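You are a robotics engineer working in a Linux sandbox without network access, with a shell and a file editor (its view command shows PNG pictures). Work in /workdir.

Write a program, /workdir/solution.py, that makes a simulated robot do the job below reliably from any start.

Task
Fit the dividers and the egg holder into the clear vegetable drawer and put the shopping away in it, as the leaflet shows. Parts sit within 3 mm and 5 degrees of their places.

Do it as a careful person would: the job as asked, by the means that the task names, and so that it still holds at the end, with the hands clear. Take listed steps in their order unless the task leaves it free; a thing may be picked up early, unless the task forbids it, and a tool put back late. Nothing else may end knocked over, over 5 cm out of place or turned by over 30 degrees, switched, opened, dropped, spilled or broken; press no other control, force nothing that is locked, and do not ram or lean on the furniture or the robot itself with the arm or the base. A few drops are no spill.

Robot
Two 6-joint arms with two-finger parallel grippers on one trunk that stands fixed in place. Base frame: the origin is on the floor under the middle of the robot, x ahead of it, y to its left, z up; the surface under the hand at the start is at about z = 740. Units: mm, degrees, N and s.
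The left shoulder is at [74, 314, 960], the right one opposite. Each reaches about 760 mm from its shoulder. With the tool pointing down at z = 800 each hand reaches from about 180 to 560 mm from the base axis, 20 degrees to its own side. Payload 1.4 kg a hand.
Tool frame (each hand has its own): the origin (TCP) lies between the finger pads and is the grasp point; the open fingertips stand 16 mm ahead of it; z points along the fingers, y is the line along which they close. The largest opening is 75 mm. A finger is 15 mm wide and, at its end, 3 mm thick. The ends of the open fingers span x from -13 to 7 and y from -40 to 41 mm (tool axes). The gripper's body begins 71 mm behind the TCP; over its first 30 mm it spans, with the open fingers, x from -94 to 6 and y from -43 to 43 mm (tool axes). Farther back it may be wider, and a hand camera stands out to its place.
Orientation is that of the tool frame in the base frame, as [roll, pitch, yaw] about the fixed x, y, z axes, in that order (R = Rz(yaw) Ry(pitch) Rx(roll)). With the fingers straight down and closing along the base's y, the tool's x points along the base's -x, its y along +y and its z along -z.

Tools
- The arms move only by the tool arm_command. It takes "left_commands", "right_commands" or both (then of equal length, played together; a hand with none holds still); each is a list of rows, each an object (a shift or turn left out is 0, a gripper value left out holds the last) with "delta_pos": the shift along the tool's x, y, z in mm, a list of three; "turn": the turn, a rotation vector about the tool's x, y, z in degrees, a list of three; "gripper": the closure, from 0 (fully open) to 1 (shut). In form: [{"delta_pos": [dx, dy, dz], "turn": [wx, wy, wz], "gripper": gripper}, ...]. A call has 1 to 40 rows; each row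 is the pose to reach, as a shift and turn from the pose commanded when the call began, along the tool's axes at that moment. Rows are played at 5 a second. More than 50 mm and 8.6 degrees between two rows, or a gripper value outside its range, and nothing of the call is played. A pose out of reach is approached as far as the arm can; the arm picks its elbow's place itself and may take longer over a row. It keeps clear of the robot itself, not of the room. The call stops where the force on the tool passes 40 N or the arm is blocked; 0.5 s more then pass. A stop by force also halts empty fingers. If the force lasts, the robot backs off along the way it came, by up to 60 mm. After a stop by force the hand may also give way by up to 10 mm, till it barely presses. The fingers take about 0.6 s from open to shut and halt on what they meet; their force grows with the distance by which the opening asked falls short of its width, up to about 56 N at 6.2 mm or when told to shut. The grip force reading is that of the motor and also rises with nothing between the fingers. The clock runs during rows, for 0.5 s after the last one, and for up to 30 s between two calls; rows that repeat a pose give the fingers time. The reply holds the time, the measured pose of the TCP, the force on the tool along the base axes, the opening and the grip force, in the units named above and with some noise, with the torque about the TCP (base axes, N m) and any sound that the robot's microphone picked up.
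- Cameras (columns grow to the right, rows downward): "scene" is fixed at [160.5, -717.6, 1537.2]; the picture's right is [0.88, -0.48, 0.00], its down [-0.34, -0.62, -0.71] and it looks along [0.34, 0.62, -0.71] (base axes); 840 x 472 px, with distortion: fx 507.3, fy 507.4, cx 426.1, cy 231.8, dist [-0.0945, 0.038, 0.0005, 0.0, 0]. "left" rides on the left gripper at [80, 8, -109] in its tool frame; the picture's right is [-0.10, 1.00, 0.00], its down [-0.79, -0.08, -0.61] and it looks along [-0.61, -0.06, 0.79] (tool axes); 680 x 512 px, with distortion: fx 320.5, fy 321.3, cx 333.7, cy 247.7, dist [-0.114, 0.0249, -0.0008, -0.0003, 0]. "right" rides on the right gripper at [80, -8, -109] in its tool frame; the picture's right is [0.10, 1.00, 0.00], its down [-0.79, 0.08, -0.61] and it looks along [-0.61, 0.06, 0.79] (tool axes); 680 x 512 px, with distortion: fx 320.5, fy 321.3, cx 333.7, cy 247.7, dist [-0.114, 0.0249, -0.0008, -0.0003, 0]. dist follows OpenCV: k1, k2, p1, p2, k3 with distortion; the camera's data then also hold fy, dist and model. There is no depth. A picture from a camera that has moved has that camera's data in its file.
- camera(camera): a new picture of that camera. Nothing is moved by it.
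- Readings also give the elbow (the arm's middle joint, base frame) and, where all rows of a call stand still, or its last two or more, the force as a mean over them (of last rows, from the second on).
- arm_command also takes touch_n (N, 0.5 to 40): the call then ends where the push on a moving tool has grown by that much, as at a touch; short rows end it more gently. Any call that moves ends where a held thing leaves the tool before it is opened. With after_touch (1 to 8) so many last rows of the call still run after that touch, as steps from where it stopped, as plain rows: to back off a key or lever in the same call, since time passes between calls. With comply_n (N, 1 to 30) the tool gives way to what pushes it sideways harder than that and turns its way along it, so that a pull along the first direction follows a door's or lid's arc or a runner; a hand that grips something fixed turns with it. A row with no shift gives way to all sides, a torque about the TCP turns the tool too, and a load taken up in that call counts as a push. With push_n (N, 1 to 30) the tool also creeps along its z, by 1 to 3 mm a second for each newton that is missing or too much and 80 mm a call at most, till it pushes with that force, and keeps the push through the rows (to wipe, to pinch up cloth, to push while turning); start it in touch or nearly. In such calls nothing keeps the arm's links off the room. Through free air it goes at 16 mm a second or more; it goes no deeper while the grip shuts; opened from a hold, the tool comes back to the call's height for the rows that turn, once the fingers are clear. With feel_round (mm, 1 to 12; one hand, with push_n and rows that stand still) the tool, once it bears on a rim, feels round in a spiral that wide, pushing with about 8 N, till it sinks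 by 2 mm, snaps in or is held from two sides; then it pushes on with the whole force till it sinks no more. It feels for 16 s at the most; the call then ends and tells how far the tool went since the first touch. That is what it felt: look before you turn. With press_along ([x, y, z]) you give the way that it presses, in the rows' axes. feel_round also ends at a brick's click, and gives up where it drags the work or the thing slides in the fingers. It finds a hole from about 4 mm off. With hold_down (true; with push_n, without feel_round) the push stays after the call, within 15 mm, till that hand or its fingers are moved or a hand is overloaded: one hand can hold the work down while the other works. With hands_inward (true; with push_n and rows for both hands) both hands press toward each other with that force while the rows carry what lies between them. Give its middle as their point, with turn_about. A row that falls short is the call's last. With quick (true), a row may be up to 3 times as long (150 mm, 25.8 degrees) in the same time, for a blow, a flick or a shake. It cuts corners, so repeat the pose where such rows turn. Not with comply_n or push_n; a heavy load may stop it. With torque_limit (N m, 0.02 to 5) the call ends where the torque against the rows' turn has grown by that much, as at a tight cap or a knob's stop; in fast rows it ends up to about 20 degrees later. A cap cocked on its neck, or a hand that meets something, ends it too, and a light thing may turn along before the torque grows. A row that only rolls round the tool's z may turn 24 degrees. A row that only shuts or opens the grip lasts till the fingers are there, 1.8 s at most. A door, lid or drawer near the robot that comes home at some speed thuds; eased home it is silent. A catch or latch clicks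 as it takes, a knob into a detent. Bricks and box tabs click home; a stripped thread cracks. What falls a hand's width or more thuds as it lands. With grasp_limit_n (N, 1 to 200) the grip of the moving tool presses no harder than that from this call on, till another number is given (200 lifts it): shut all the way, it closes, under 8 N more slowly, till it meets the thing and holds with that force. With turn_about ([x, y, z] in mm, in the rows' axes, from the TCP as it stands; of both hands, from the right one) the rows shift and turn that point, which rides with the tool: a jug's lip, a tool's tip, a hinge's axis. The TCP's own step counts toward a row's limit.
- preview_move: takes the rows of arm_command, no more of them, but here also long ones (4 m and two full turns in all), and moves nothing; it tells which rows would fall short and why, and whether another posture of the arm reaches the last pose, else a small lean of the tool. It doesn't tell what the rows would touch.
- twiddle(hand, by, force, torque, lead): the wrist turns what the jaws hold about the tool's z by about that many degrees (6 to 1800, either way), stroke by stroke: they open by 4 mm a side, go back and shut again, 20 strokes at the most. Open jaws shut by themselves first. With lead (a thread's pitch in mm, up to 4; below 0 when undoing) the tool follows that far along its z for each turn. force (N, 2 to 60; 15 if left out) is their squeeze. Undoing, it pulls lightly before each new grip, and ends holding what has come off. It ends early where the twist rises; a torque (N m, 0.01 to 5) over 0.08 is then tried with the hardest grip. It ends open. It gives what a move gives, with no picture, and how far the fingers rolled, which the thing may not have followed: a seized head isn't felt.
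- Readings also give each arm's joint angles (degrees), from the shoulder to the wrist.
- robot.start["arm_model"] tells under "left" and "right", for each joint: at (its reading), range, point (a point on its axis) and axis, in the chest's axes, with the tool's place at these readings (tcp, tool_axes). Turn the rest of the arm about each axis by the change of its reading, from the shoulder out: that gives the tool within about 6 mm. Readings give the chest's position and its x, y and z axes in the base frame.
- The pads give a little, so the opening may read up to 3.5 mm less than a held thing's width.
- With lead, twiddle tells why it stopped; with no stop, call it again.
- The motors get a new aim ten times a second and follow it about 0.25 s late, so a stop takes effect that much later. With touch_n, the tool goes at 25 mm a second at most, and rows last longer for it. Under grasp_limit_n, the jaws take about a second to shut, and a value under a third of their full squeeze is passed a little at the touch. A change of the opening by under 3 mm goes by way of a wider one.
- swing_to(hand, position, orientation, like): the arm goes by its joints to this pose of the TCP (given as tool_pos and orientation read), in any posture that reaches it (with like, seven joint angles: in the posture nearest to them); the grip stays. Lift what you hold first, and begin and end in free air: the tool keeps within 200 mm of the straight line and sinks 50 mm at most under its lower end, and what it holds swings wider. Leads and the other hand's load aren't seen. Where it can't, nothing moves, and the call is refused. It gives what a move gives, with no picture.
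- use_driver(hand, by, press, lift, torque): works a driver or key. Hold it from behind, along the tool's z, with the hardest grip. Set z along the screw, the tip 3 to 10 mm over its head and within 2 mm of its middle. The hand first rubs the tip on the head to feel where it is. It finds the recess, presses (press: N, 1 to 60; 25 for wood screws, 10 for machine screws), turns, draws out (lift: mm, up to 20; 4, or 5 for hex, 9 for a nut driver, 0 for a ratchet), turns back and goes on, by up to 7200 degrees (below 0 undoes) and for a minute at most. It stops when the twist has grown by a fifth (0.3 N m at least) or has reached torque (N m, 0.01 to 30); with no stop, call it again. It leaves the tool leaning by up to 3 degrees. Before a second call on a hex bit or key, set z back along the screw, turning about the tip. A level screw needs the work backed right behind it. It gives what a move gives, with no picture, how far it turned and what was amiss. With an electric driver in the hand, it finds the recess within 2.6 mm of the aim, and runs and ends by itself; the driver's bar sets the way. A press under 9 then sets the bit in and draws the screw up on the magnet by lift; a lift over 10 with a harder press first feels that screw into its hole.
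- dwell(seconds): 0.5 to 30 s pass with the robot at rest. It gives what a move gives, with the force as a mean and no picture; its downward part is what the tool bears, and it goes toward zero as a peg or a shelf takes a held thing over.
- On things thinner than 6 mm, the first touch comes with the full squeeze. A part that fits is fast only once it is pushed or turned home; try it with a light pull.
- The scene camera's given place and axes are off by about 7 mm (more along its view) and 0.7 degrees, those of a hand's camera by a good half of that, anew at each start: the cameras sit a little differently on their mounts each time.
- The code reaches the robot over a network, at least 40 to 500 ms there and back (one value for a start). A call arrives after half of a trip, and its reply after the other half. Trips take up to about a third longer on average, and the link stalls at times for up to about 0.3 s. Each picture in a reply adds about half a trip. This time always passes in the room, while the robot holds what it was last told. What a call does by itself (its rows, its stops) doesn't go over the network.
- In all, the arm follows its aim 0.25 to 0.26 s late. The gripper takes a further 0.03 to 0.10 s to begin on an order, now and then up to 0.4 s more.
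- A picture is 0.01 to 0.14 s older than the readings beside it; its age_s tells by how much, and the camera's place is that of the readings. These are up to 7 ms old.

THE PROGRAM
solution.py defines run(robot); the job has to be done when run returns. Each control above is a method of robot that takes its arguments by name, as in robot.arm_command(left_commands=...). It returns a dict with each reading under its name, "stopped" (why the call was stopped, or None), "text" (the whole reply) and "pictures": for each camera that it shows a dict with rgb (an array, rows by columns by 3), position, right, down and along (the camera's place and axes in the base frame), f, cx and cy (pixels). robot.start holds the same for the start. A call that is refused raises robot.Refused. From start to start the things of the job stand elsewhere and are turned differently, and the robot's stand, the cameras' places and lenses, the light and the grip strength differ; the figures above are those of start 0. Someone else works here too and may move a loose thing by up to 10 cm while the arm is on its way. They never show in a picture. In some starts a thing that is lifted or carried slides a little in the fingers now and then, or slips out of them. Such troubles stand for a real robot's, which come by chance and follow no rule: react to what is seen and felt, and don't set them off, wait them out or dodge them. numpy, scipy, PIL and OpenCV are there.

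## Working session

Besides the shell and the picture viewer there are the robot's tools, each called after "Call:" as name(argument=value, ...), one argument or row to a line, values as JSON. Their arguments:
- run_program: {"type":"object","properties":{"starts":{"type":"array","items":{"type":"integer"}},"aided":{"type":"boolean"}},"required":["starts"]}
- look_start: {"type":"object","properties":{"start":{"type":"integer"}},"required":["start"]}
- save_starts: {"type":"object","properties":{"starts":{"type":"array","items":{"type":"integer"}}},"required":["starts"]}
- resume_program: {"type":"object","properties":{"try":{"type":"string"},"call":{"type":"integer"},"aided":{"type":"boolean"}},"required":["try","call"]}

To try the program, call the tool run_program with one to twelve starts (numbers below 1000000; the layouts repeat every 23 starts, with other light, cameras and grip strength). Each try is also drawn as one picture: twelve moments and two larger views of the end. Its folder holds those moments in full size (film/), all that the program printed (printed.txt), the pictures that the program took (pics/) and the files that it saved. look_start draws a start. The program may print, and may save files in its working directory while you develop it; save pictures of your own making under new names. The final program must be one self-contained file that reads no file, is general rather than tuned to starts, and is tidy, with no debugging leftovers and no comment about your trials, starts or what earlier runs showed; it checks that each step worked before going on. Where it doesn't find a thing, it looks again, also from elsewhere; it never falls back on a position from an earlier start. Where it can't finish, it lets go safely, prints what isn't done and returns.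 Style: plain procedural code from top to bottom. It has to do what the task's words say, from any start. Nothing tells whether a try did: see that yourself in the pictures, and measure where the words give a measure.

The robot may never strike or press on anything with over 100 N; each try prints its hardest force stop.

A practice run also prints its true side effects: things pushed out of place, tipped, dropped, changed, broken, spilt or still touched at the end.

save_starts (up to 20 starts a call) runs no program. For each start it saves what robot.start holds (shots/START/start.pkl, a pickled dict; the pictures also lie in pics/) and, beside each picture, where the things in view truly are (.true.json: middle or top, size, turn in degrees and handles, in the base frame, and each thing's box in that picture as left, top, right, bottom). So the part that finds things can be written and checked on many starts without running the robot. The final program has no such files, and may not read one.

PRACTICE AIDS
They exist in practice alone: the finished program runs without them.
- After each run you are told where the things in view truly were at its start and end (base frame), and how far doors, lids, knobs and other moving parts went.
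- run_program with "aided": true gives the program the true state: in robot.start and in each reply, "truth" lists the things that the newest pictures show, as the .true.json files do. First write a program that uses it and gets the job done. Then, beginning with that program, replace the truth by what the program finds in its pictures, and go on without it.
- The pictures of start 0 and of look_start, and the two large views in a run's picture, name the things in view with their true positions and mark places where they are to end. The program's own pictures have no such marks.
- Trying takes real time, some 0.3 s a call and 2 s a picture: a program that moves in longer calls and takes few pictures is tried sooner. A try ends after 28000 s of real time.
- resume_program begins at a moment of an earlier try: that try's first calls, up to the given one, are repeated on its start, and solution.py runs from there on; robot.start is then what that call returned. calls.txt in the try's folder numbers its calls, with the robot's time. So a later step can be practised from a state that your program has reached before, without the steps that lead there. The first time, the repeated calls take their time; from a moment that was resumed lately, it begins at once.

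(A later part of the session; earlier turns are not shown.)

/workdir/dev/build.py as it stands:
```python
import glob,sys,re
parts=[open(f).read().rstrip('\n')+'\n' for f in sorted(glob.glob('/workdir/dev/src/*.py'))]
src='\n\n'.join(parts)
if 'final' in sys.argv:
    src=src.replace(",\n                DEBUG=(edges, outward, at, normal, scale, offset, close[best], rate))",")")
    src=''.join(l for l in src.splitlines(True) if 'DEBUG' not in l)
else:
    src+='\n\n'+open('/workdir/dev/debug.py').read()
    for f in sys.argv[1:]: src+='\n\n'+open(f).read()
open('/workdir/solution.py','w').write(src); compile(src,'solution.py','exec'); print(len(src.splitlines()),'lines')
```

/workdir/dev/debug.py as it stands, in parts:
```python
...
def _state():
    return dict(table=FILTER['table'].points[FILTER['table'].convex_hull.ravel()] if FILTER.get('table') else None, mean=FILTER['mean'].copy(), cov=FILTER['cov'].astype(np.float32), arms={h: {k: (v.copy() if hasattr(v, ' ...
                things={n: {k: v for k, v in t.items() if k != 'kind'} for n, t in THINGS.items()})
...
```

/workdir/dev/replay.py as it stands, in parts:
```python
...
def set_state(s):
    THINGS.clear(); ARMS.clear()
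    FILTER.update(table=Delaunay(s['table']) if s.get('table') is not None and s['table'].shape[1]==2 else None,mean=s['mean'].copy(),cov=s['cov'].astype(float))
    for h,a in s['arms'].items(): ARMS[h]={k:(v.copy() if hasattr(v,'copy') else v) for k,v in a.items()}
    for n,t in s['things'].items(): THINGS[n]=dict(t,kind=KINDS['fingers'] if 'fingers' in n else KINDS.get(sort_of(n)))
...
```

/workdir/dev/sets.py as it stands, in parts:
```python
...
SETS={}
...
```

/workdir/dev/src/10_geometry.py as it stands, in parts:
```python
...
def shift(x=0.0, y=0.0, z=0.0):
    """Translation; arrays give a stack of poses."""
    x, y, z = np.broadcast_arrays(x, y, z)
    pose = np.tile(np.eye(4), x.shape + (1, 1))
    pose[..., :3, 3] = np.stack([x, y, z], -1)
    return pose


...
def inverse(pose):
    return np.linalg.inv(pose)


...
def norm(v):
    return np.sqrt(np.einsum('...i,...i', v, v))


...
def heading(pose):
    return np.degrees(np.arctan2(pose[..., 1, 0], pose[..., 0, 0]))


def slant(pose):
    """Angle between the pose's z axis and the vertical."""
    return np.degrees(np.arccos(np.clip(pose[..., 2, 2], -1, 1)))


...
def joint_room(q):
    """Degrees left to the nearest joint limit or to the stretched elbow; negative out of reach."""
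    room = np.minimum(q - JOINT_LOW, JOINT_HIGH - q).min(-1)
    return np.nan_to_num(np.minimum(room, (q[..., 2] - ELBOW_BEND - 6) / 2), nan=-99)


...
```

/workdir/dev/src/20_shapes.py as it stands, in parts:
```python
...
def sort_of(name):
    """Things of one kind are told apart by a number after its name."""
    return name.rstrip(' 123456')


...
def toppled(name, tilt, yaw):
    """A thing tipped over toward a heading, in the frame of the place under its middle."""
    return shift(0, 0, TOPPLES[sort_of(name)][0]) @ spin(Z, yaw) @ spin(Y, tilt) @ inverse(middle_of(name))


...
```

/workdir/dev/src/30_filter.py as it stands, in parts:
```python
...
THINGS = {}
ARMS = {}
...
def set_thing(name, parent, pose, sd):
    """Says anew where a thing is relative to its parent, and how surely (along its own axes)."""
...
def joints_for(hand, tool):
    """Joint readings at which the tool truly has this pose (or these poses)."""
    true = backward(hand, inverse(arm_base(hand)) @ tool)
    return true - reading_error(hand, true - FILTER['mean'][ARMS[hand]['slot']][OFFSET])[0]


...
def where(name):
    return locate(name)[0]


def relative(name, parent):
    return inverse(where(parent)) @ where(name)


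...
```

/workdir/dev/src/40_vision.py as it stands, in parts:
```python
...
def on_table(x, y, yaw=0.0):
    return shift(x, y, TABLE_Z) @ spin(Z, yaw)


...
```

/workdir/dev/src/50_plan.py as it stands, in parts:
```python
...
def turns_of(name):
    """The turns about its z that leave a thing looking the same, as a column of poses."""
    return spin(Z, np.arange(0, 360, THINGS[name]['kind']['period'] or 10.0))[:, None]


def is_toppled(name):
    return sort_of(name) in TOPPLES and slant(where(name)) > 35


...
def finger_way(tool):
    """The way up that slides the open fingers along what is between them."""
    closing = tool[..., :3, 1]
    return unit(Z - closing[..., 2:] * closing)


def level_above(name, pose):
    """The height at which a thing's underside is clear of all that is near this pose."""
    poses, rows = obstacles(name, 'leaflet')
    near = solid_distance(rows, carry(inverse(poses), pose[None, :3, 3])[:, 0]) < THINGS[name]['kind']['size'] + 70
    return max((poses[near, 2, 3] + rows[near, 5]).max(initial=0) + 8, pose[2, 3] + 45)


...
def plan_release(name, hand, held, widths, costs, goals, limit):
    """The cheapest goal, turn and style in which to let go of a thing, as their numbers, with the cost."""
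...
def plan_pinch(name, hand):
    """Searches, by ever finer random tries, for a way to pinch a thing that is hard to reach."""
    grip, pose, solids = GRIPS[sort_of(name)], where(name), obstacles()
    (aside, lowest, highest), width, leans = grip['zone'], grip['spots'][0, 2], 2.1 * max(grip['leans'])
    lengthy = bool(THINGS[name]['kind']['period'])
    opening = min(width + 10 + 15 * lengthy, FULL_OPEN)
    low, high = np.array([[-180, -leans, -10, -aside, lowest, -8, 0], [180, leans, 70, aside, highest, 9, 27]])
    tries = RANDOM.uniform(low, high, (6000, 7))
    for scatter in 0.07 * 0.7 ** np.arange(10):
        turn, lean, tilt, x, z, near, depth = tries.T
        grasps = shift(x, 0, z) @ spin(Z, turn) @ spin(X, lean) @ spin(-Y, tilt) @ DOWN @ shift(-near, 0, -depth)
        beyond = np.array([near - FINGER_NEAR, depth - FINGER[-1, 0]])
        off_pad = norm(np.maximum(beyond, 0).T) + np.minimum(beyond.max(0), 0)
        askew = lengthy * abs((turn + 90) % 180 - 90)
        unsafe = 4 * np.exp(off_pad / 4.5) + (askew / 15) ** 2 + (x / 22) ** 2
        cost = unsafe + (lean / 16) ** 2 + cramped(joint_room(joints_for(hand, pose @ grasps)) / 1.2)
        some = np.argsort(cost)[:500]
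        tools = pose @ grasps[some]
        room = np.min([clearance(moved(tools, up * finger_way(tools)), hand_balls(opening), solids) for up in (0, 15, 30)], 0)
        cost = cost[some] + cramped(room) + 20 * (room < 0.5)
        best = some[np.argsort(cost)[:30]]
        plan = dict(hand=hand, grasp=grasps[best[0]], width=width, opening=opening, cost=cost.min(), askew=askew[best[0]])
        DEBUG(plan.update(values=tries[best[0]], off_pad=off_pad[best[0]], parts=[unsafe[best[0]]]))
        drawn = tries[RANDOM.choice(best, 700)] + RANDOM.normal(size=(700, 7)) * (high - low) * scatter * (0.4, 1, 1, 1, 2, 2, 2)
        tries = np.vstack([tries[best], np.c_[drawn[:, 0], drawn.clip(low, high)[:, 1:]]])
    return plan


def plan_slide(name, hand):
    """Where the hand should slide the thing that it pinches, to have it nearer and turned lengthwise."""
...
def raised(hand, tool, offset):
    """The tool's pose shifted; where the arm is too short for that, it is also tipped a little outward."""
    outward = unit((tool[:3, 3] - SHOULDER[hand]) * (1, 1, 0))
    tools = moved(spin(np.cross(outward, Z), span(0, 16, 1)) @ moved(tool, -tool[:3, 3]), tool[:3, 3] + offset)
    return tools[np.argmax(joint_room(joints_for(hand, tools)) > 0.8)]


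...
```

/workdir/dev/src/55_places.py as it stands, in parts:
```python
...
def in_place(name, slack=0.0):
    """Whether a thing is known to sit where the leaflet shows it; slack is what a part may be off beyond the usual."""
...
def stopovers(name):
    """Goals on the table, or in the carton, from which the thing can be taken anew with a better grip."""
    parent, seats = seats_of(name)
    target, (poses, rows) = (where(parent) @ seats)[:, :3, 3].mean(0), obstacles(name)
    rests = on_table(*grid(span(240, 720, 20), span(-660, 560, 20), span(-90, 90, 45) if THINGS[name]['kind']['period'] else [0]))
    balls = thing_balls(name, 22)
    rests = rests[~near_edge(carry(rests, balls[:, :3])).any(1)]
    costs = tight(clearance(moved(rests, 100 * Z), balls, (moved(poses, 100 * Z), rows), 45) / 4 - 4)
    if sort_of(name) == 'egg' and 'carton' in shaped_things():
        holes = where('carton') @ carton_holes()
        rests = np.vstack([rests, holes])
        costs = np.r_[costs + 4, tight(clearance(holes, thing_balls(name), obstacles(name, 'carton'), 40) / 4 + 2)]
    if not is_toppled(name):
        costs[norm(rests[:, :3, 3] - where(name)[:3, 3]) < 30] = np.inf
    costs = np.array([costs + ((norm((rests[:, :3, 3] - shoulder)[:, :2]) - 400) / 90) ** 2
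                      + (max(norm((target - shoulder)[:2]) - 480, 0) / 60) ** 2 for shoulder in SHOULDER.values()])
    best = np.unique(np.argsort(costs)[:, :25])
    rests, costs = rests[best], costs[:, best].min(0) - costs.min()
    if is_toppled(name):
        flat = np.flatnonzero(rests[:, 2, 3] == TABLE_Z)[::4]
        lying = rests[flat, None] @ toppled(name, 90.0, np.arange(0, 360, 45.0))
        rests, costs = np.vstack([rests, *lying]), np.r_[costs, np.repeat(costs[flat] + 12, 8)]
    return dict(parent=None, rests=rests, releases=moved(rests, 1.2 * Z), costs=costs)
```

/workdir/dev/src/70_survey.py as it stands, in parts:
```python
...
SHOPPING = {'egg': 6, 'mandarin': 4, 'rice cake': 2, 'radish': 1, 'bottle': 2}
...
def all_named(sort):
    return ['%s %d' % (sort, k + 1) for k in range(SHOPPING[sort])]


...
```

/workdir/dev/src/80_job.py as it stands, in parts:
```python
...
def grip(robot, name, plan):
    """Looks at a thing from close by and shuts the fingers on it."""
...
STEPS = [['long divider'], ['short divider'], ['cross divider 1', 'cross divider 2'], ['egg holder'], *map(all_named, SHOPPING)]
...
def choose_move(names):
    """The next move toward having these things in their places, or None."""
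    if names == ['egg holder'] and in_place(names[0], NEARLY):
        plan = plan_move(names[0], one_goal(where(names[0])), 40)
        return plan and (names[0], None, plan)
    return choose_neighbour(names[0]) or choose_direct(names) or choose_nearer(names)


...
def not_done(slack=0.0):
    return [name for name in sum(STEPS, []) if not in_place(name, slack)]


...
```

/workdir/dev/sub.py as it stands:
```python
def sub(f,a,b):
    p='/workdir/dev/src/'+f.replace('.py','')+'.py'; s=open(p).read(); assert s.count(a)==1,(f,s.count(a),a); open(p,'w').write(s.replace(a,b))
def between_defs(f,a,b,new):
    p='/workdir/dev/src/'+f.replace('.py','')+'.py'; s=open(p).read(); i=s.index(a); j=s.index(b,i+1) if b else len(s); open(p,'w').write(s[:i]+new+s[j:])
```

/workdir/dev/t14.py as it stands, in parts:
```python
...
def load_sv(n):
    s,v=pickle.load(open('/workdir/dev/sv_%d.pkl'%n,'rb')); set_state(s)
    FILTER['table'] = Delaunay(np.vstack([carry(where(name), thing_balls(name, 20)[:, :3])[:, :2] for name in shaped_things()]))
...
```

```bash
cd /workdir && cat > dev/t15.py <<'EOF'
exec(open('/workdir/dev/t14.py').read().rsplit('\nif __name__',1)[0])
def prep():
    for t in THINGS.values(): t.setdefault('moves',0)
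    for a in ARMS.values(): a.setdefault('eased',a.get('aim'))
def d2(p,g):
    if 'best' not in p: return 'PINCH %s %.1f %s off %.1f'%(p['hand'][0],p['cost'],p['values'].round(),p['off_pad'])
    k=p['best'][0]; rel=g['releases'][k]; tool=where(g['parent'])@rel@p['held']
    return '%s %s %.1f t%.0f l%.0f up%.0f (%.1f,%.1f,%.1f)'%('->' if g['parent'] else 'RELAY %s tilt %.0f'%(rel[:3,3].round(),slant(rel)),p['hand'][0],p['cost'],180-slant(tool),np.degrees(np.arcsin(tool[2,1])),rel[2,3]-g['rests'][k][2,3],*p['parts'])
def fake(n,nm,g,p,loud=False):
    THINGS[nm]['moves']+=1; txt=d2(p,g); h=p['hand']
    txt+=' pick t%.0f'%(180-slant(where(nm)@p['grasp']))
    if 'best' in p: set_thing(nm,g['parent'],g['rests'][p['best'][0]],[0]*6)
    else:
        tool=where(nm)@p['grasp']; q0=ARMS[h]['joints']; ARMS[h].update(joints=joints_for(h,tool),opening=p['width'])
        txt+=' hover room %.1f'%joint_room(joints_for(h,raised(h,tool,(level_above(nm,where(nm))-where(nm)[2,3])*finger_way(tool))))
        set_thing(nm,h,inverse(p['grasp']),[0]*6)
        if g:
            best,c=plan_release(nm,h,turns_of(nm)@p['grasp'],np.array([p['width']]),np.zeros(1),g,60)
            if best is None: txt+=' NO RELEASE'; set_thing(nm,None,g['rests'][0],[0]*6)
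            else: set_thing(nm,None,g['rests'][best[0]],[0]*6); txt+=' release %.1f'%c
        else:
            T=plan_slide(nm,h)@inverse(p['grasp']); set_thing(nm,None,on_table(*T[:2,3],heading(T)),[0]*6); txt+=' slide by %.0f'%norm(T[:3,3]-(tool@inverse(p['grasp']))[:3,3])
        txt+=' to %s'%where(nm)[:3,3].round(); ARMS[h].update(joints=q0,opening=75)
    if loud or p['cost']>{'radish':16}.get(sort_of(nm),10) or not (g and g['parent']): print('%d %-12s %s'%(n,nm,txt),flush=True)
def work(n,names,due,choose,loud=False):
    for m in names: THINGS[m]['moves']=0
    for _ in range(14):
        able=[m for m in names if due(m) and THINGS[m]['moves']<8]
        if not able: break
        c=choose(able)
        if c: fake(n,*c,loud)
        else:
            print(n,able,'NO WAY')
            for m in able: THINGS[m]['moves']+=3
def sim(n,upto=99):
    load_sv(n); prep(); t=time.process_time()
    jobs=[(all_named(s),behind_drawer,choose_nearer) for s in SHOPPING]+[(ns,lambda m:not in_place(m),choose_move) for ns in STEPS[:upto]]
    for j in jobs: work(n,*j)
    print(n,'cpu %.0f'%(time.process_time()-t),not_done() if upto==99 else '',flush=True)
if __name__=='__main__':
    ns=sorted(SETS) if sys.argv[1]=='all' else sorted(SETS)[0::2] if sys.argv[1]=='even' else sorted(SETS)[1::2] if sys.argv[1]=='odd' else list(map(int,sys.argv[1].split(',')))
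    for n in ns: sim(n)
EOF
cat > dev/t19.py <<'EOF'
exec(open('/workdir/dev/t15.py').read().rsplit('\nif __name__',1)[0])
import resource
sort=sys.argv[1]; n=int(sys.argv[2]); nm=sort+' 1'
sim(n,4)
s=_state(); P=where(nm)
print(P[:3,3])
for yaw in range(0,360,45):
    set_state(pickle.loads(pickle.dumps(s))); prep()
    set_thing(nm,None,on_table(*P[:2,3])@toppled(sort,90.0,np.array([float(yaw)]))[0],[0]*6)
    t=time.process_time(); print('--- yaw',yaw)
    work(n,[nm],lambda m:not in_place(m),choose_move,True)
    print('cpu %.0f'%(time.process_time()-t),in_place(nm),resource.getrusage(0).ru_maxrss//1024,'MB')
EOF
grep -n "def set_state" -A12 dev/*.py | head -30; grep -n "TOPPLES" -B1 -A14 dev/src/20_shapes.py | head -60
(python3 dev/t19.py egg 3 > /tmp/e.txt 2>&1 &  python3 dev/t19.py bottle 3 > /tmp/b.txt 2>&1; wait); cat /tmp/e.txt /tmp/b.txt
```

```text
dev/replay.py:8:def set_state(s):
dev/replay.py-9-    THINGS.clear(); ARMS.clear()
dev/replay.py-10-    FILTER.update(table=Delaunay(s['table']) if s.get('table') is not None and s['table'].shape[1]==2 else None,mean=s['mean'].copy(),cov=s['cov'].astype(float))
dev/replay.py-11-    for h,a in s['arms'].items(): ARMS[h]={k:(v.copy() if hasattr(v,'copy') else v) for k,v in a.items()}
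dev/replay.py-12-    for n,t in s['things'].items(): THINGS[n]=dict(t,kind=KINDS['fingers'] if 'fingers' in n else KINDS.get(sort_of(n)))
dev/replay.py-13-def get_view(L,k,state=True):
dev/replay.py-14-    v=L['views'][k]; cam=v['camera'].split()[0]
dev/replay.py-15-    if state: set_state(v['state'])
dev/replay.py-16-    f=glob.glob(L['dir']+'/pics/%03d_%s.*g'%(L['nums'][k],cam))[0]
dev/replay.py-17-    pic=dict(v['picture'],rgb=cv2.imread(f)[:,:,::-1].copy())
dev/replay.py-18-    view=make_view(cam,pic); view['number']=k
dev/replay.py-19-    return view
dev/replay.py-20-if __name__=='__main__' and len(sys.argv)>2 and sys.argv[0].endswith('replay.py'):
210-# What can topple: how high its middle then lies, and by how much it may be tipped.
211:TOPPLES = {'egg': (22.5, [30, 60, 88]), 'bottle': (19.2, [90])}
212-
213-
214-def sort_of(name):
215-    """Things of one kind are told apart by a number after its name."""
216-    return name.rstrip(' 123456')
217-
218-
219-def middle_of(name):
220-    """The middle of a thing's body in its own frame, as a shift."""
221-    return shift(*KINDS[sort_of(name)]['solids'][0, :3])
222-
223-
224-def toppled(name, tilt, yaw):
225-    """A thing tipped over toward a heading, in the frame of the place under its middle."""
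226:    return shift(0, 0, TOPPLES[sort_of(name)][0]) @ spin(Z, yaw) @ spin(Y, tilt) @ inverse(middle_of(name))
227-
228-
229-def rack_kind():
230-    """The rack is known by the dividers that stand in it; its frame lies under the long one."""
231-    edges, spots = [], []
232-    for name, (x, y) in RACK_PLACES.items():
233-        kind = KINDS[sort_of(name)]
234-        edges.append(kind['edges'][kind['edges'][:, 2] > 25] + np.r_[x, y, RACK_FLOOR, np.zeros(9)])
235-        spots += [(spot[:3] + (x, y, RACK_FLOOR), 'green') for spot in kind['spots']]
236-    return kind_of(edges, [solid((220, 35, 10), (0, 21, 10))], spots, 360)
237-
238-
239-KINDS['rack'] = rack_kind()
240-
3 cpu 1 
[501.43 212.11 751.06]
--- yaw 0
3 ['egg 1'] NO WAY
3 ['egg 1'] NO WAY
3 ['egg 1'] NO WAY
cpu 13 False 159 MB
--- yaw 45
3 egg 1        PINCH l 11.6 [-0. -4. 70.  0. 23. -8. 19.] off 3.4 pick t20 hover room 1.3 release 15.7 to [400. 376. 762.]
3 egg 1        -> l 2.6 t50 l0 up4 (1.8,0.2,0.0) pick t40
cpu 6 True 159 MB
--- yaw 90
3 ['egg 1'] NO WAY
3 ['egg 1'] NO WAY
3 ['egg 1'] NO WAY
cpu 13 False 160 MB
--- yaw 135
3 egg 1        PINCH l 9.1 [-10.  26.  51.   0.  31.  -8.  15.] off -0.7 pick t36 hover room 15.0 release 3.5 to [420. 420. 740.]
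3 egg 1        -> l 1.0 t10 l0 up4 (0.8,0.0,0.0) pick t10
cpu 6 True 160 MB
--- yaw 180
3 ['egg 1'] NO WAY
3 ['egg 1'] NO WAY
3 ['egg 1'] NO WAY
cpu 14 False 160 MB
--- yaw 225
3 ['egg 1'] NO WAY
3 ['egg 1'] NO WAY
3 ['egg 1'] NO WAY
cpu 16 False 160 MB
--- yaw 270
3 ['egg 1'] NO WAY
3 ['egg 1'] NO WAY
3 ['egg 1'] NO WAY
cpu 15 False 160 MB
--- yaw 315
3 ['egg 1'] NO WAY
3 ['egg 1'] NO WAY
3 ['egg 1'] NO WAY
cpu 14 False 160 MB
3 cpu 1 
[ 719.95 -419.03  739.69]
--- yaw 0
3 bottle 1     RELAY [ 454. -340.  760.] tilt 90 r 34.7 t50 l0 up1 (11.7,10.2,12.1) pick t50
3 bottle 1     RELAY [ 480. -314.  760.] tilt 90 r 17.2 t0 l0 up1 (4.8,0.3,12.1) pick t0
3 bottle 1     RELAY [ 500. -300.  741.] tilt 0 r 4.8 t50 l0 up1 (3.1,1.5,0.0) pick t40
3 bottle 1     -> r 0.9 t25 l0 up1 (0.3,0.0,0.3) pick t25
cpu 6 True 107 MB
--- yaw 45
3 bottle 1     RELAY [ 454. -340.  760.] tilt 90 r 35.3 t50 l0 up1 (12.7,10.5,12.1) pick t53
3 bottle 1     RELAY [ 480. -314.  760.] tilt 90 r 17.2 t0 l0 up1 (4.8,0.3,12.1) pick t0
3 bottle 1     RELAY [ 500. -300.  741.] tilt 0 r 4.8 t50 l0 up1 (3.1,1.5,0.0) pick t40
3 bottle 1     -> r 0.9 t25 l0 up1 (0.3,0.0,0.3) pick t25
cpu 6 True 107 MB
--- yaw 90
3 ['bottle 1'] NO WAY
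3 ['bottle 1'] NO WAY
3 ['bottle 1'] NO WAY
cpu 12 False 107 MB
--- yaw 135
3 bottle 1     RELAY [ 500. -300.  741.] tilt 0 r 3.2 t40 l0 up1 (2.4,0.8,0.0) pick t50
3 bottle 1     -> r 0.9 t25 l0 up1 (0.3,0.0,0.3) pick t25
cpu 3 True 107 MB
--- yaw 180
3 bottle 1     RELAY [ 500. -300.  741.] tilt 0 r 6.5 t50 l0 up1 (5.4,0.8,0.0) pick t40
3 bottle 1     -> r 0.9 t25 l0 up1 (0.3,0.0,0.3) pick t25
cpu 2 True 107 MB
--- yaw 225
3 bottle 1     RELAY [ 500. -300.  741.] tilt 0 r 13.4 t45 l0 up1 (4.0,9.3,0.0) pick t48
3 bottle 1     -> r 0.9 t25 l0 up1 (0.3,0.0,0.3) pick t25
cpu 2 True 107 MB
--- yaw 270
3 bottle 1     PINCH r 18.9 [48.  0. 70.  0. 26. -8. 21.] off 4.9 pick t51 hover room 18.3 release 12.1 to [ 480. -314.  759.]
3 bottle 1     RELAY [ 500. -300.  741.] tilt 0 r 4.8 t50 l0 up1 (3.1,1.5,0.0) pick t40
3 bottle 1     -> r 0.9 t25 l0 up1 (0.3,0.0,0.3) pick t25
cpu 6 True 107 MB
--- yaw 315
3 bottle 1     RELAY [ 454. -340.  760.] tilt 90 r 26.3 t50 l0 up1 (12.7,1.5,12.1) pick t51
3 bottle 1     RELAY [ 480. -314.  760.] tilt 90 r 17.2 t0 l0 up1 (4.8,0.3,12.1) pick t0
3 bottle 1     RELAY [ 500. -300.  741.] tilt 0 r 4.8 t50 l0 up1 (3.1,1.5,0.0) pick t40
3 bottle 1     -> r 0.9 t25 l0 up1 (0.3,0.0,0.3) pick t25
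cpu 6 True 108 MB
```

```bash
cd /workdir && python3 - <<'EOF'
exec(open('/workdir/dev/sub.py').read())
sub('55_places',"""        lying = rests[flat, None] @ toppled(name, 90.0, np.arange(0, 360, 45.0))
        rests, costs = np.vstack([rests, *lying]), np.r_[costs, np.repeat(costs[flat] + 12, 8)]
""","""        yaws = np.arange(0, 360, 45.0)
        lying = rests[flat, None] @ toppled(name, 90.0, yaws)
        rests, costs = np.vstack([rests, *lying]), np.r_[costs, (costs[flat, None] + 12 + abs(yaws - 180) / 15).ravel()]
""")
sub('55_places','''    """Goals on the table, or in the carton, from which the thing can be taken anew with a better grip."""''',
'''    """Goals on the table, or in the carton, from which the thing can be taken anew with a better grip.
    What has toppled and can't be stood up at once is laid down, best with its top toward the robot."""''')
sub('50_plan',"""    low, high = np.array([[-180, -leans, -10, -aside, lowest, -8, 0], [180, leans, 70, aside, highest, 9, 27]])
""","""    low, high = np.array([[-180, -leans, -10, -aside, lowest, -8, 0], [180, leans, 70, aside, highest, 9, 27]])
    if is_toppled(name):
        low[2], high[2] = -120, 140
""")
EOF
cat > dev/t19.py <<'EOF'
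exec(open('/workdir/dev/t15.py').read().rsplit('\nif __name__',1)[0])
import resource
sort=sys.argv[1]; n=int(sys.argv[2]); nm=sort+' '+sys.argv[3]; up=float(sys.argv[4])
sim(n,4)
s=_state(); P=where(nm)
print([(m,where(m)[:3,3].round()) for m in all_named(sort)])
for yaw in range(0,360,45):
    set_state(pickle.loads(pickle.dumps(s))); prep()
    set_thing(nm,None,on_table(*P[:2,3])@shift(0,0,up)@toppled(sort,90.0,np.array([float(yaw)]))[0],[0]*6)
    t=time.process_time(); print('--- yaw',yaw)
    work(n,[nm],lambda m:not in_place(m),choose_move,True)
    print('cpu %.0f'%(time.process_time()-t),in_place(nm),resource.getrusage(0).ru_maxrss//1024,'MB')
EOF
(python3 dev/t19.py egg 3 1 16 > /tmp/e.txt 2>&1 &  python3 dev/t19.py egg 3 6 0 > /tmp/b.txt 2>&1; wait); cat /tmp/e.txt /tmp/b.txt
```

```text
3 cpu 1 
[('egg 1', array([501., 212., 751.])), ('egg 2', array([563., 282., 751.])), ('egg 3', array([559., 348., 751.])), ('egg 4', array([506., 453., 740.])), ('egg 5', array([593., 427., 740.])), ('egg 6', array([654., 265., 740.]))]
--- yaw 0
3 egg 1        RELAY [417. 383. 764.] tilt 90 l 23.8 t11 l10 up1 (4.3,0.6,18.7) pick t5
3 egg 1        -> l 2.6 t50 l0 up4 (1.8,0.2,0.0) pick t40
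cpu 4 True 171 MB
--- yaw 45
3 egg 1        RELAY [417. 383. 764.] tilt 90 l 23.4 t10 l0 up1 (3.8,0.7,18.7) pick t10
3 egg 1        -> l 2.6 t50 l0 up4 (1.8,0.2,0.0) pick t40
cpu 5 True 172 MB
--- yaw 90
3 egg 1        RELAY [493. 344. 752.] tilt 0 l 4.9 t40 l0 up1 (3.3,0.5,0.0) pick t50
3 egg 1        -> l 2.1 t5 l0 up4 (1.7,0.3,0.0) pick t5
cpu 4 True 172 MB
--- yaw 135
3 egg 1        RELAY [493. 344. 752.] tilt 0 l 3.9 t30 l0 up1 (2.7,0.5,0.0) pick t60
3 egg 1        -> l 2.1 t5 l0 up4 (1.7,0.3,0.0) pick t5
cpu 4 True 172 MB
--- yaw 180
3 egg 1        RELAY [493. 344. 752.] tilt 0 l 3.9 t30 l0 up1 (2.7,0.5,0.0) pick t60
3 egg 1        -> l 2.1 t5 l0 up4 (1.7,0.3,0.0) pick t5
cpu 4 True 172 MB
--- yaw 225
3 egg 1        RELAY [493. 344. 752.] tilt 0 l 19.8 t45 l6 up1 (3.8,9.7,0.0) pick t45
3 egg 1        -> l 2.1 t5 l0 up4 (1.7,0.3,0.0) pick t5
cpu 5 True 172 MB
--- yaw 270
3 egg 1        RELAY [493. 344. 752.] tilt 0 l 10.2 t50 l0 up1 (3.9,3.6,0.0) pick t40
3 egg 1        -> l 2.1 t5 l0 up4 (1.7,0.3,0.0) pick t5
cpu 4 True 172 MB
--- yaw 315
3 egg 1        RELAY [417. 383. 764.] tilt 90 l 25.6 t13 l10 up1 (6.0,0.6,18.7) pick t10
3 egg 1        -> l 2.6 t50 l0 up4 (1.8,0.2,0.0) pick t40
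cpu 5 True 172 MB
3 cpu 1 
[('egg 1', array([501., 212., 751.])), ('egg 2', array([563., 282., 751.])), ('egg 3', array([559., 348., 751.])), ('egg 4', array([506., 453., 740.])), ('egg 5', array([593., 427., 740.])), ('egg 6', array([654., 265., 740.]))]
--- yaw 0
3 egg 6        RELAY [417. 383. 764.] tilt 90 l 28.7 t29 l10 up1 (9.1,0.1,18.7) pick t30
3 egg 6        -> l 5.6 t50 l6 up7 (2.0,0.2,2.0) pick t40
cpu 4 True 171 MB
--- yaw 45
3 egg 6        RELAY [424. 400. 764.] tilt 90 l 27.6 t10 l10 up1 (10.3,1.6,15.7) pick t19
3 egg 6        RELAY [493. 344. 752.] tilt 0 l 5.2 t45 l0 up1 (3.6,0.4,0.0) pick t46
3 egg 6        -> l 2.1 t5 l0 up4 (1.7,0.3,0.0) pick t5
cpu 6 True 171 MB
--- yaw 90
3 egg 6        RELAY [493. 344. 752.] tilt 0 l 8.7 t60 l-6 up1 (7.5,0.9,0.0) pick t37
3 egg 6        -> l 2.1 t5 l0 up4 (1.7,0.3,0.0) pick t5
cpu 3 True 171 MB
--- yaw 135
3 egg 6        RELAY [497. 278. 752.] tilt 0 l 9.8 t45 l-6 up1 (7.8,1.7,0.0) pick t47
3 egg 6        -> l 2.1 t5 l0 up4 (1.7,0.3,0.0) pick t5
cpu 4 True 171 MB
--- yaw 180
3 egg 6        RELAY [493. 344. 752.] tilt 0 l 4.8 t45 l0 up1 (3.6,0.0,0.0) pick t45
3 egg 6        -> l 2.1 t5 l0 up4 (1.7,0.3,0.0) pick t5
cpu 3 True 171 MB
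--- yaw 225
3 egg 6        RELAY [420. 420. 741.] tilt 0 l 12.6 t41 l-12 up1 (4.0,3.1,3.5) pick t49
3 egg 6        -> l 1.0 t10 l0 up4 (0.8,0.0,0.0) pick t10
cpu 5 True 171 MB
--- yaw 270
3 egg 6        RELAY [424. 400. 764.] tilt 90 l 22.9 t20 l0 up1 (5.9,1.2,15.7) pick t26
3 egg 6        RELAY [493. 344. 752.] tilt 0 l 5.2 t45 l0 up1 (3.6,0.4,0.0) pick t46
3 egg 6        -> l 2.1 t5 l0 up4 (1.7,0.3,0.0) pick t5
cpu 7 True 171 MB
--- yaw 315
3 egg 6        RELAY [417. 383. 764.] tilt 90 l 28.1 t17 l10 up1 (7.5,1.5,18.7) pick t24
3 egg 6        -> l 5.6 t50 l6 up7 (2.0,0.2,2.0) pick t40
cpu 4 True 171 MB
```

```bash
cd /workdir && cat > dev/t20.py <<'EOF'
exec(open('/workdir/dev/t15.py').read().rsplit('\nif __name__',1)[0])
for n in map(int,sys.argv[1].split(',')):
    sim(n,5)
    s=_state()
    for off in ((3,0),(0,-3),(-3,2)):
        set_state(pickle.loads(pickle.dumps(s))); prep()
        set_thing('egg holder','drawer',relative('egg holder','drawer')@shift(*off,0),[0]*6)
        t=time.process_time(); c=choose_move(['egg holder'])
        print(n,off,c and (c[2]['hand'],round(c[2]['cost'],1),c[2]['grasp'][:3,3],180-slant(c[2]['grasp']),c[2]['parts']),'%.0f s'%(time.process_time()-t))
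EOF
(python3 dev/t20.py 3,0,5 > /tmp/e.txt 2>&1 &  python3 dev/t20.py 6,7,9 > /tmp/b.txt 2>&1; wait); cat /tmp/e.txt /tmp/b.txt; grep -n "^SETS" -A3 dev/sets.py
```

```text
3 cpu 11 
3 (3, 0) ('left', np.float64(22.2), array([-25.25,   0.  ,  52.91]), np.float64(40.0), (np.float64(9.579478869830055), np.float64(8.745625596127883), np.float64(0.0))) 0 s
3 (0, -3) ('left', np.float64(22.2), array([-25.25,   0.  ,  52.91]), np.float64(40.0), (np.float64(9.579478869830055), np.float64(8.745625594736772), np.float64(0.0))) 0 s
3 (-3, 2) ('left', np.float64(22.2), array([-25.25,   0.  ,  52.91]), np.float64(40.0), (np.float64(9.579478869830055), np.float64(8.74562558802332), np.float64(0.0))) 0 s
0 egg 4        -> l 10.3 t46 l12 up7 (6.4,0.5,2.0) pick t46
0 cpu 12 
0 (3, 0) ('left', np.float64(22.2), array([-25.25,   0.  ,  52.91]), np.float64(40.0), (np.float64(9.579478869830055), np.float64(8.74562559079744), np.float64(0.0))) 0 s
0 (0, -3) ('left', np.float64(22.2), array([-25.25,   0.  ,  52.91]), np.float64(40.0), (np.float64(9.579478869830055), np.float64(8.745625596171633), np.float64(0.0))) 0 s
0 (-3, 2) ('left', np.float64(22.2), array([-25.25,   0.  ,  52.91]), np.float64(40.0), (np.float64(9.579478869830055), np.float64(8.745625614440618), np.float64(0.0))) 0 s
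5 cpu 10 
5 (3, 0) ('left', np.float64(22.2), array([-25.25,   0.  ,  52.91]), np.float64(40.0), (np.float64(9.579478869830055), np.float64(8.745625816238954), np.float64(0.0))) 0 s
5 (0, -3) ('left', np.float64(22.2), array([-25.25,   0.  ,  52.91]), np.float64(40.0), (np.float64(9.579478869830055), np.float64(8.745625810007478), np.float64(0.0))) 0 s
5 (-3, 2) ('left', np.float64(22.2), array([-25.25,   0.  ,  52.91]), np.float64(40.0), (np.float64(9.579478869830055), np.float64(8.745625743085801), np.float64(0.0))) 0 s
6 cpu 11 
6 (3, 0) ('right', np.float64(22.2), array([-25.25,   0.  ,  52.91]), np.float64(40.0), (np.float64(9.579478869830055), np.float64(8.745666746944648), np.float64(0.0))) 0 s
6 (0, -3) ('right', np.float64(22.2), array([-25.25,   0.  ,  52.91]), np.float64(40.0), (np.float64(9.579478869830055), np.float64(8.74565530137445), np.float64(0.0))) 0 s
6 (-3, 2) ('right', np.float64(22.2), array([-25.25,   0.  ,  52.91]), np.float64(40.0), (np.float64(9.579478869830055), np.float64(8.745660470193831), np.float64(0.0))) 0 s
7 cpu 11 
7 (3, 0) ('right', np.float64(22.2), array([-25.25,   0.  ,  52.91]), np.float64(40.0), (np.float64(9.579478869830055), np.float64(8.745626467413596), np.float64(0.0))) 0 s
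7 (0, -3) ('right', np.float64(22.2), array([-25.25,   0.  ,  52.91]), np.float64(40.0), (np.float64(9.579478869830055), np.float64(8.745626255829652), np.float64(0.0))) 0 s
7 (-3, 2) ('right', np.float64(22.2), array([-25.25,   0.  ,  52.91]), np.float64(40.0), (np.float64(9.579478869830055), np.float64(8.745626312248294), np.float64(0.0))) 0 s
9 cpu 11 
9 (3, 0) ('left', np.float64(22.2), array([-25.25,   0.  ,  52.91]), np.float64(40.0), (np.float64(9.579478869830055), np.float64(8.745627752632346), np.float64(0.0))) 0 s
9 (0, -3) ('left', np.float64(22.2), array([-25.25,   0.  ,  52.91]), np.float64(40.0), (np.float64(9.579478869830055), np.float64(8.745627633689285), np.float64(0.0))) 0 s
9 (-3, 2) ('left', np.float64(22.2), array([-25.25,   0.  ,  52.91]), np.float64(40.0), (np.float64(9.579478869830055), np.float64(8.745627028627379), np.float64(0.0))) 0 s
3:SETS={}
4-for d in sorted(glob.glob('/workdir/runs/01[678]_start*')):
5-    SETS[int(d.split('start')[1])]=d
6-def load_set(n):
```

```bash
cd /workdir && python3 dev/build.py && wc -l solution.py && (nohup nice -n 19 python3 dev/t15.py all > /tmp/t15.txt 2>&1 &)
```

```text
2308 lines
2308 solution.py
```

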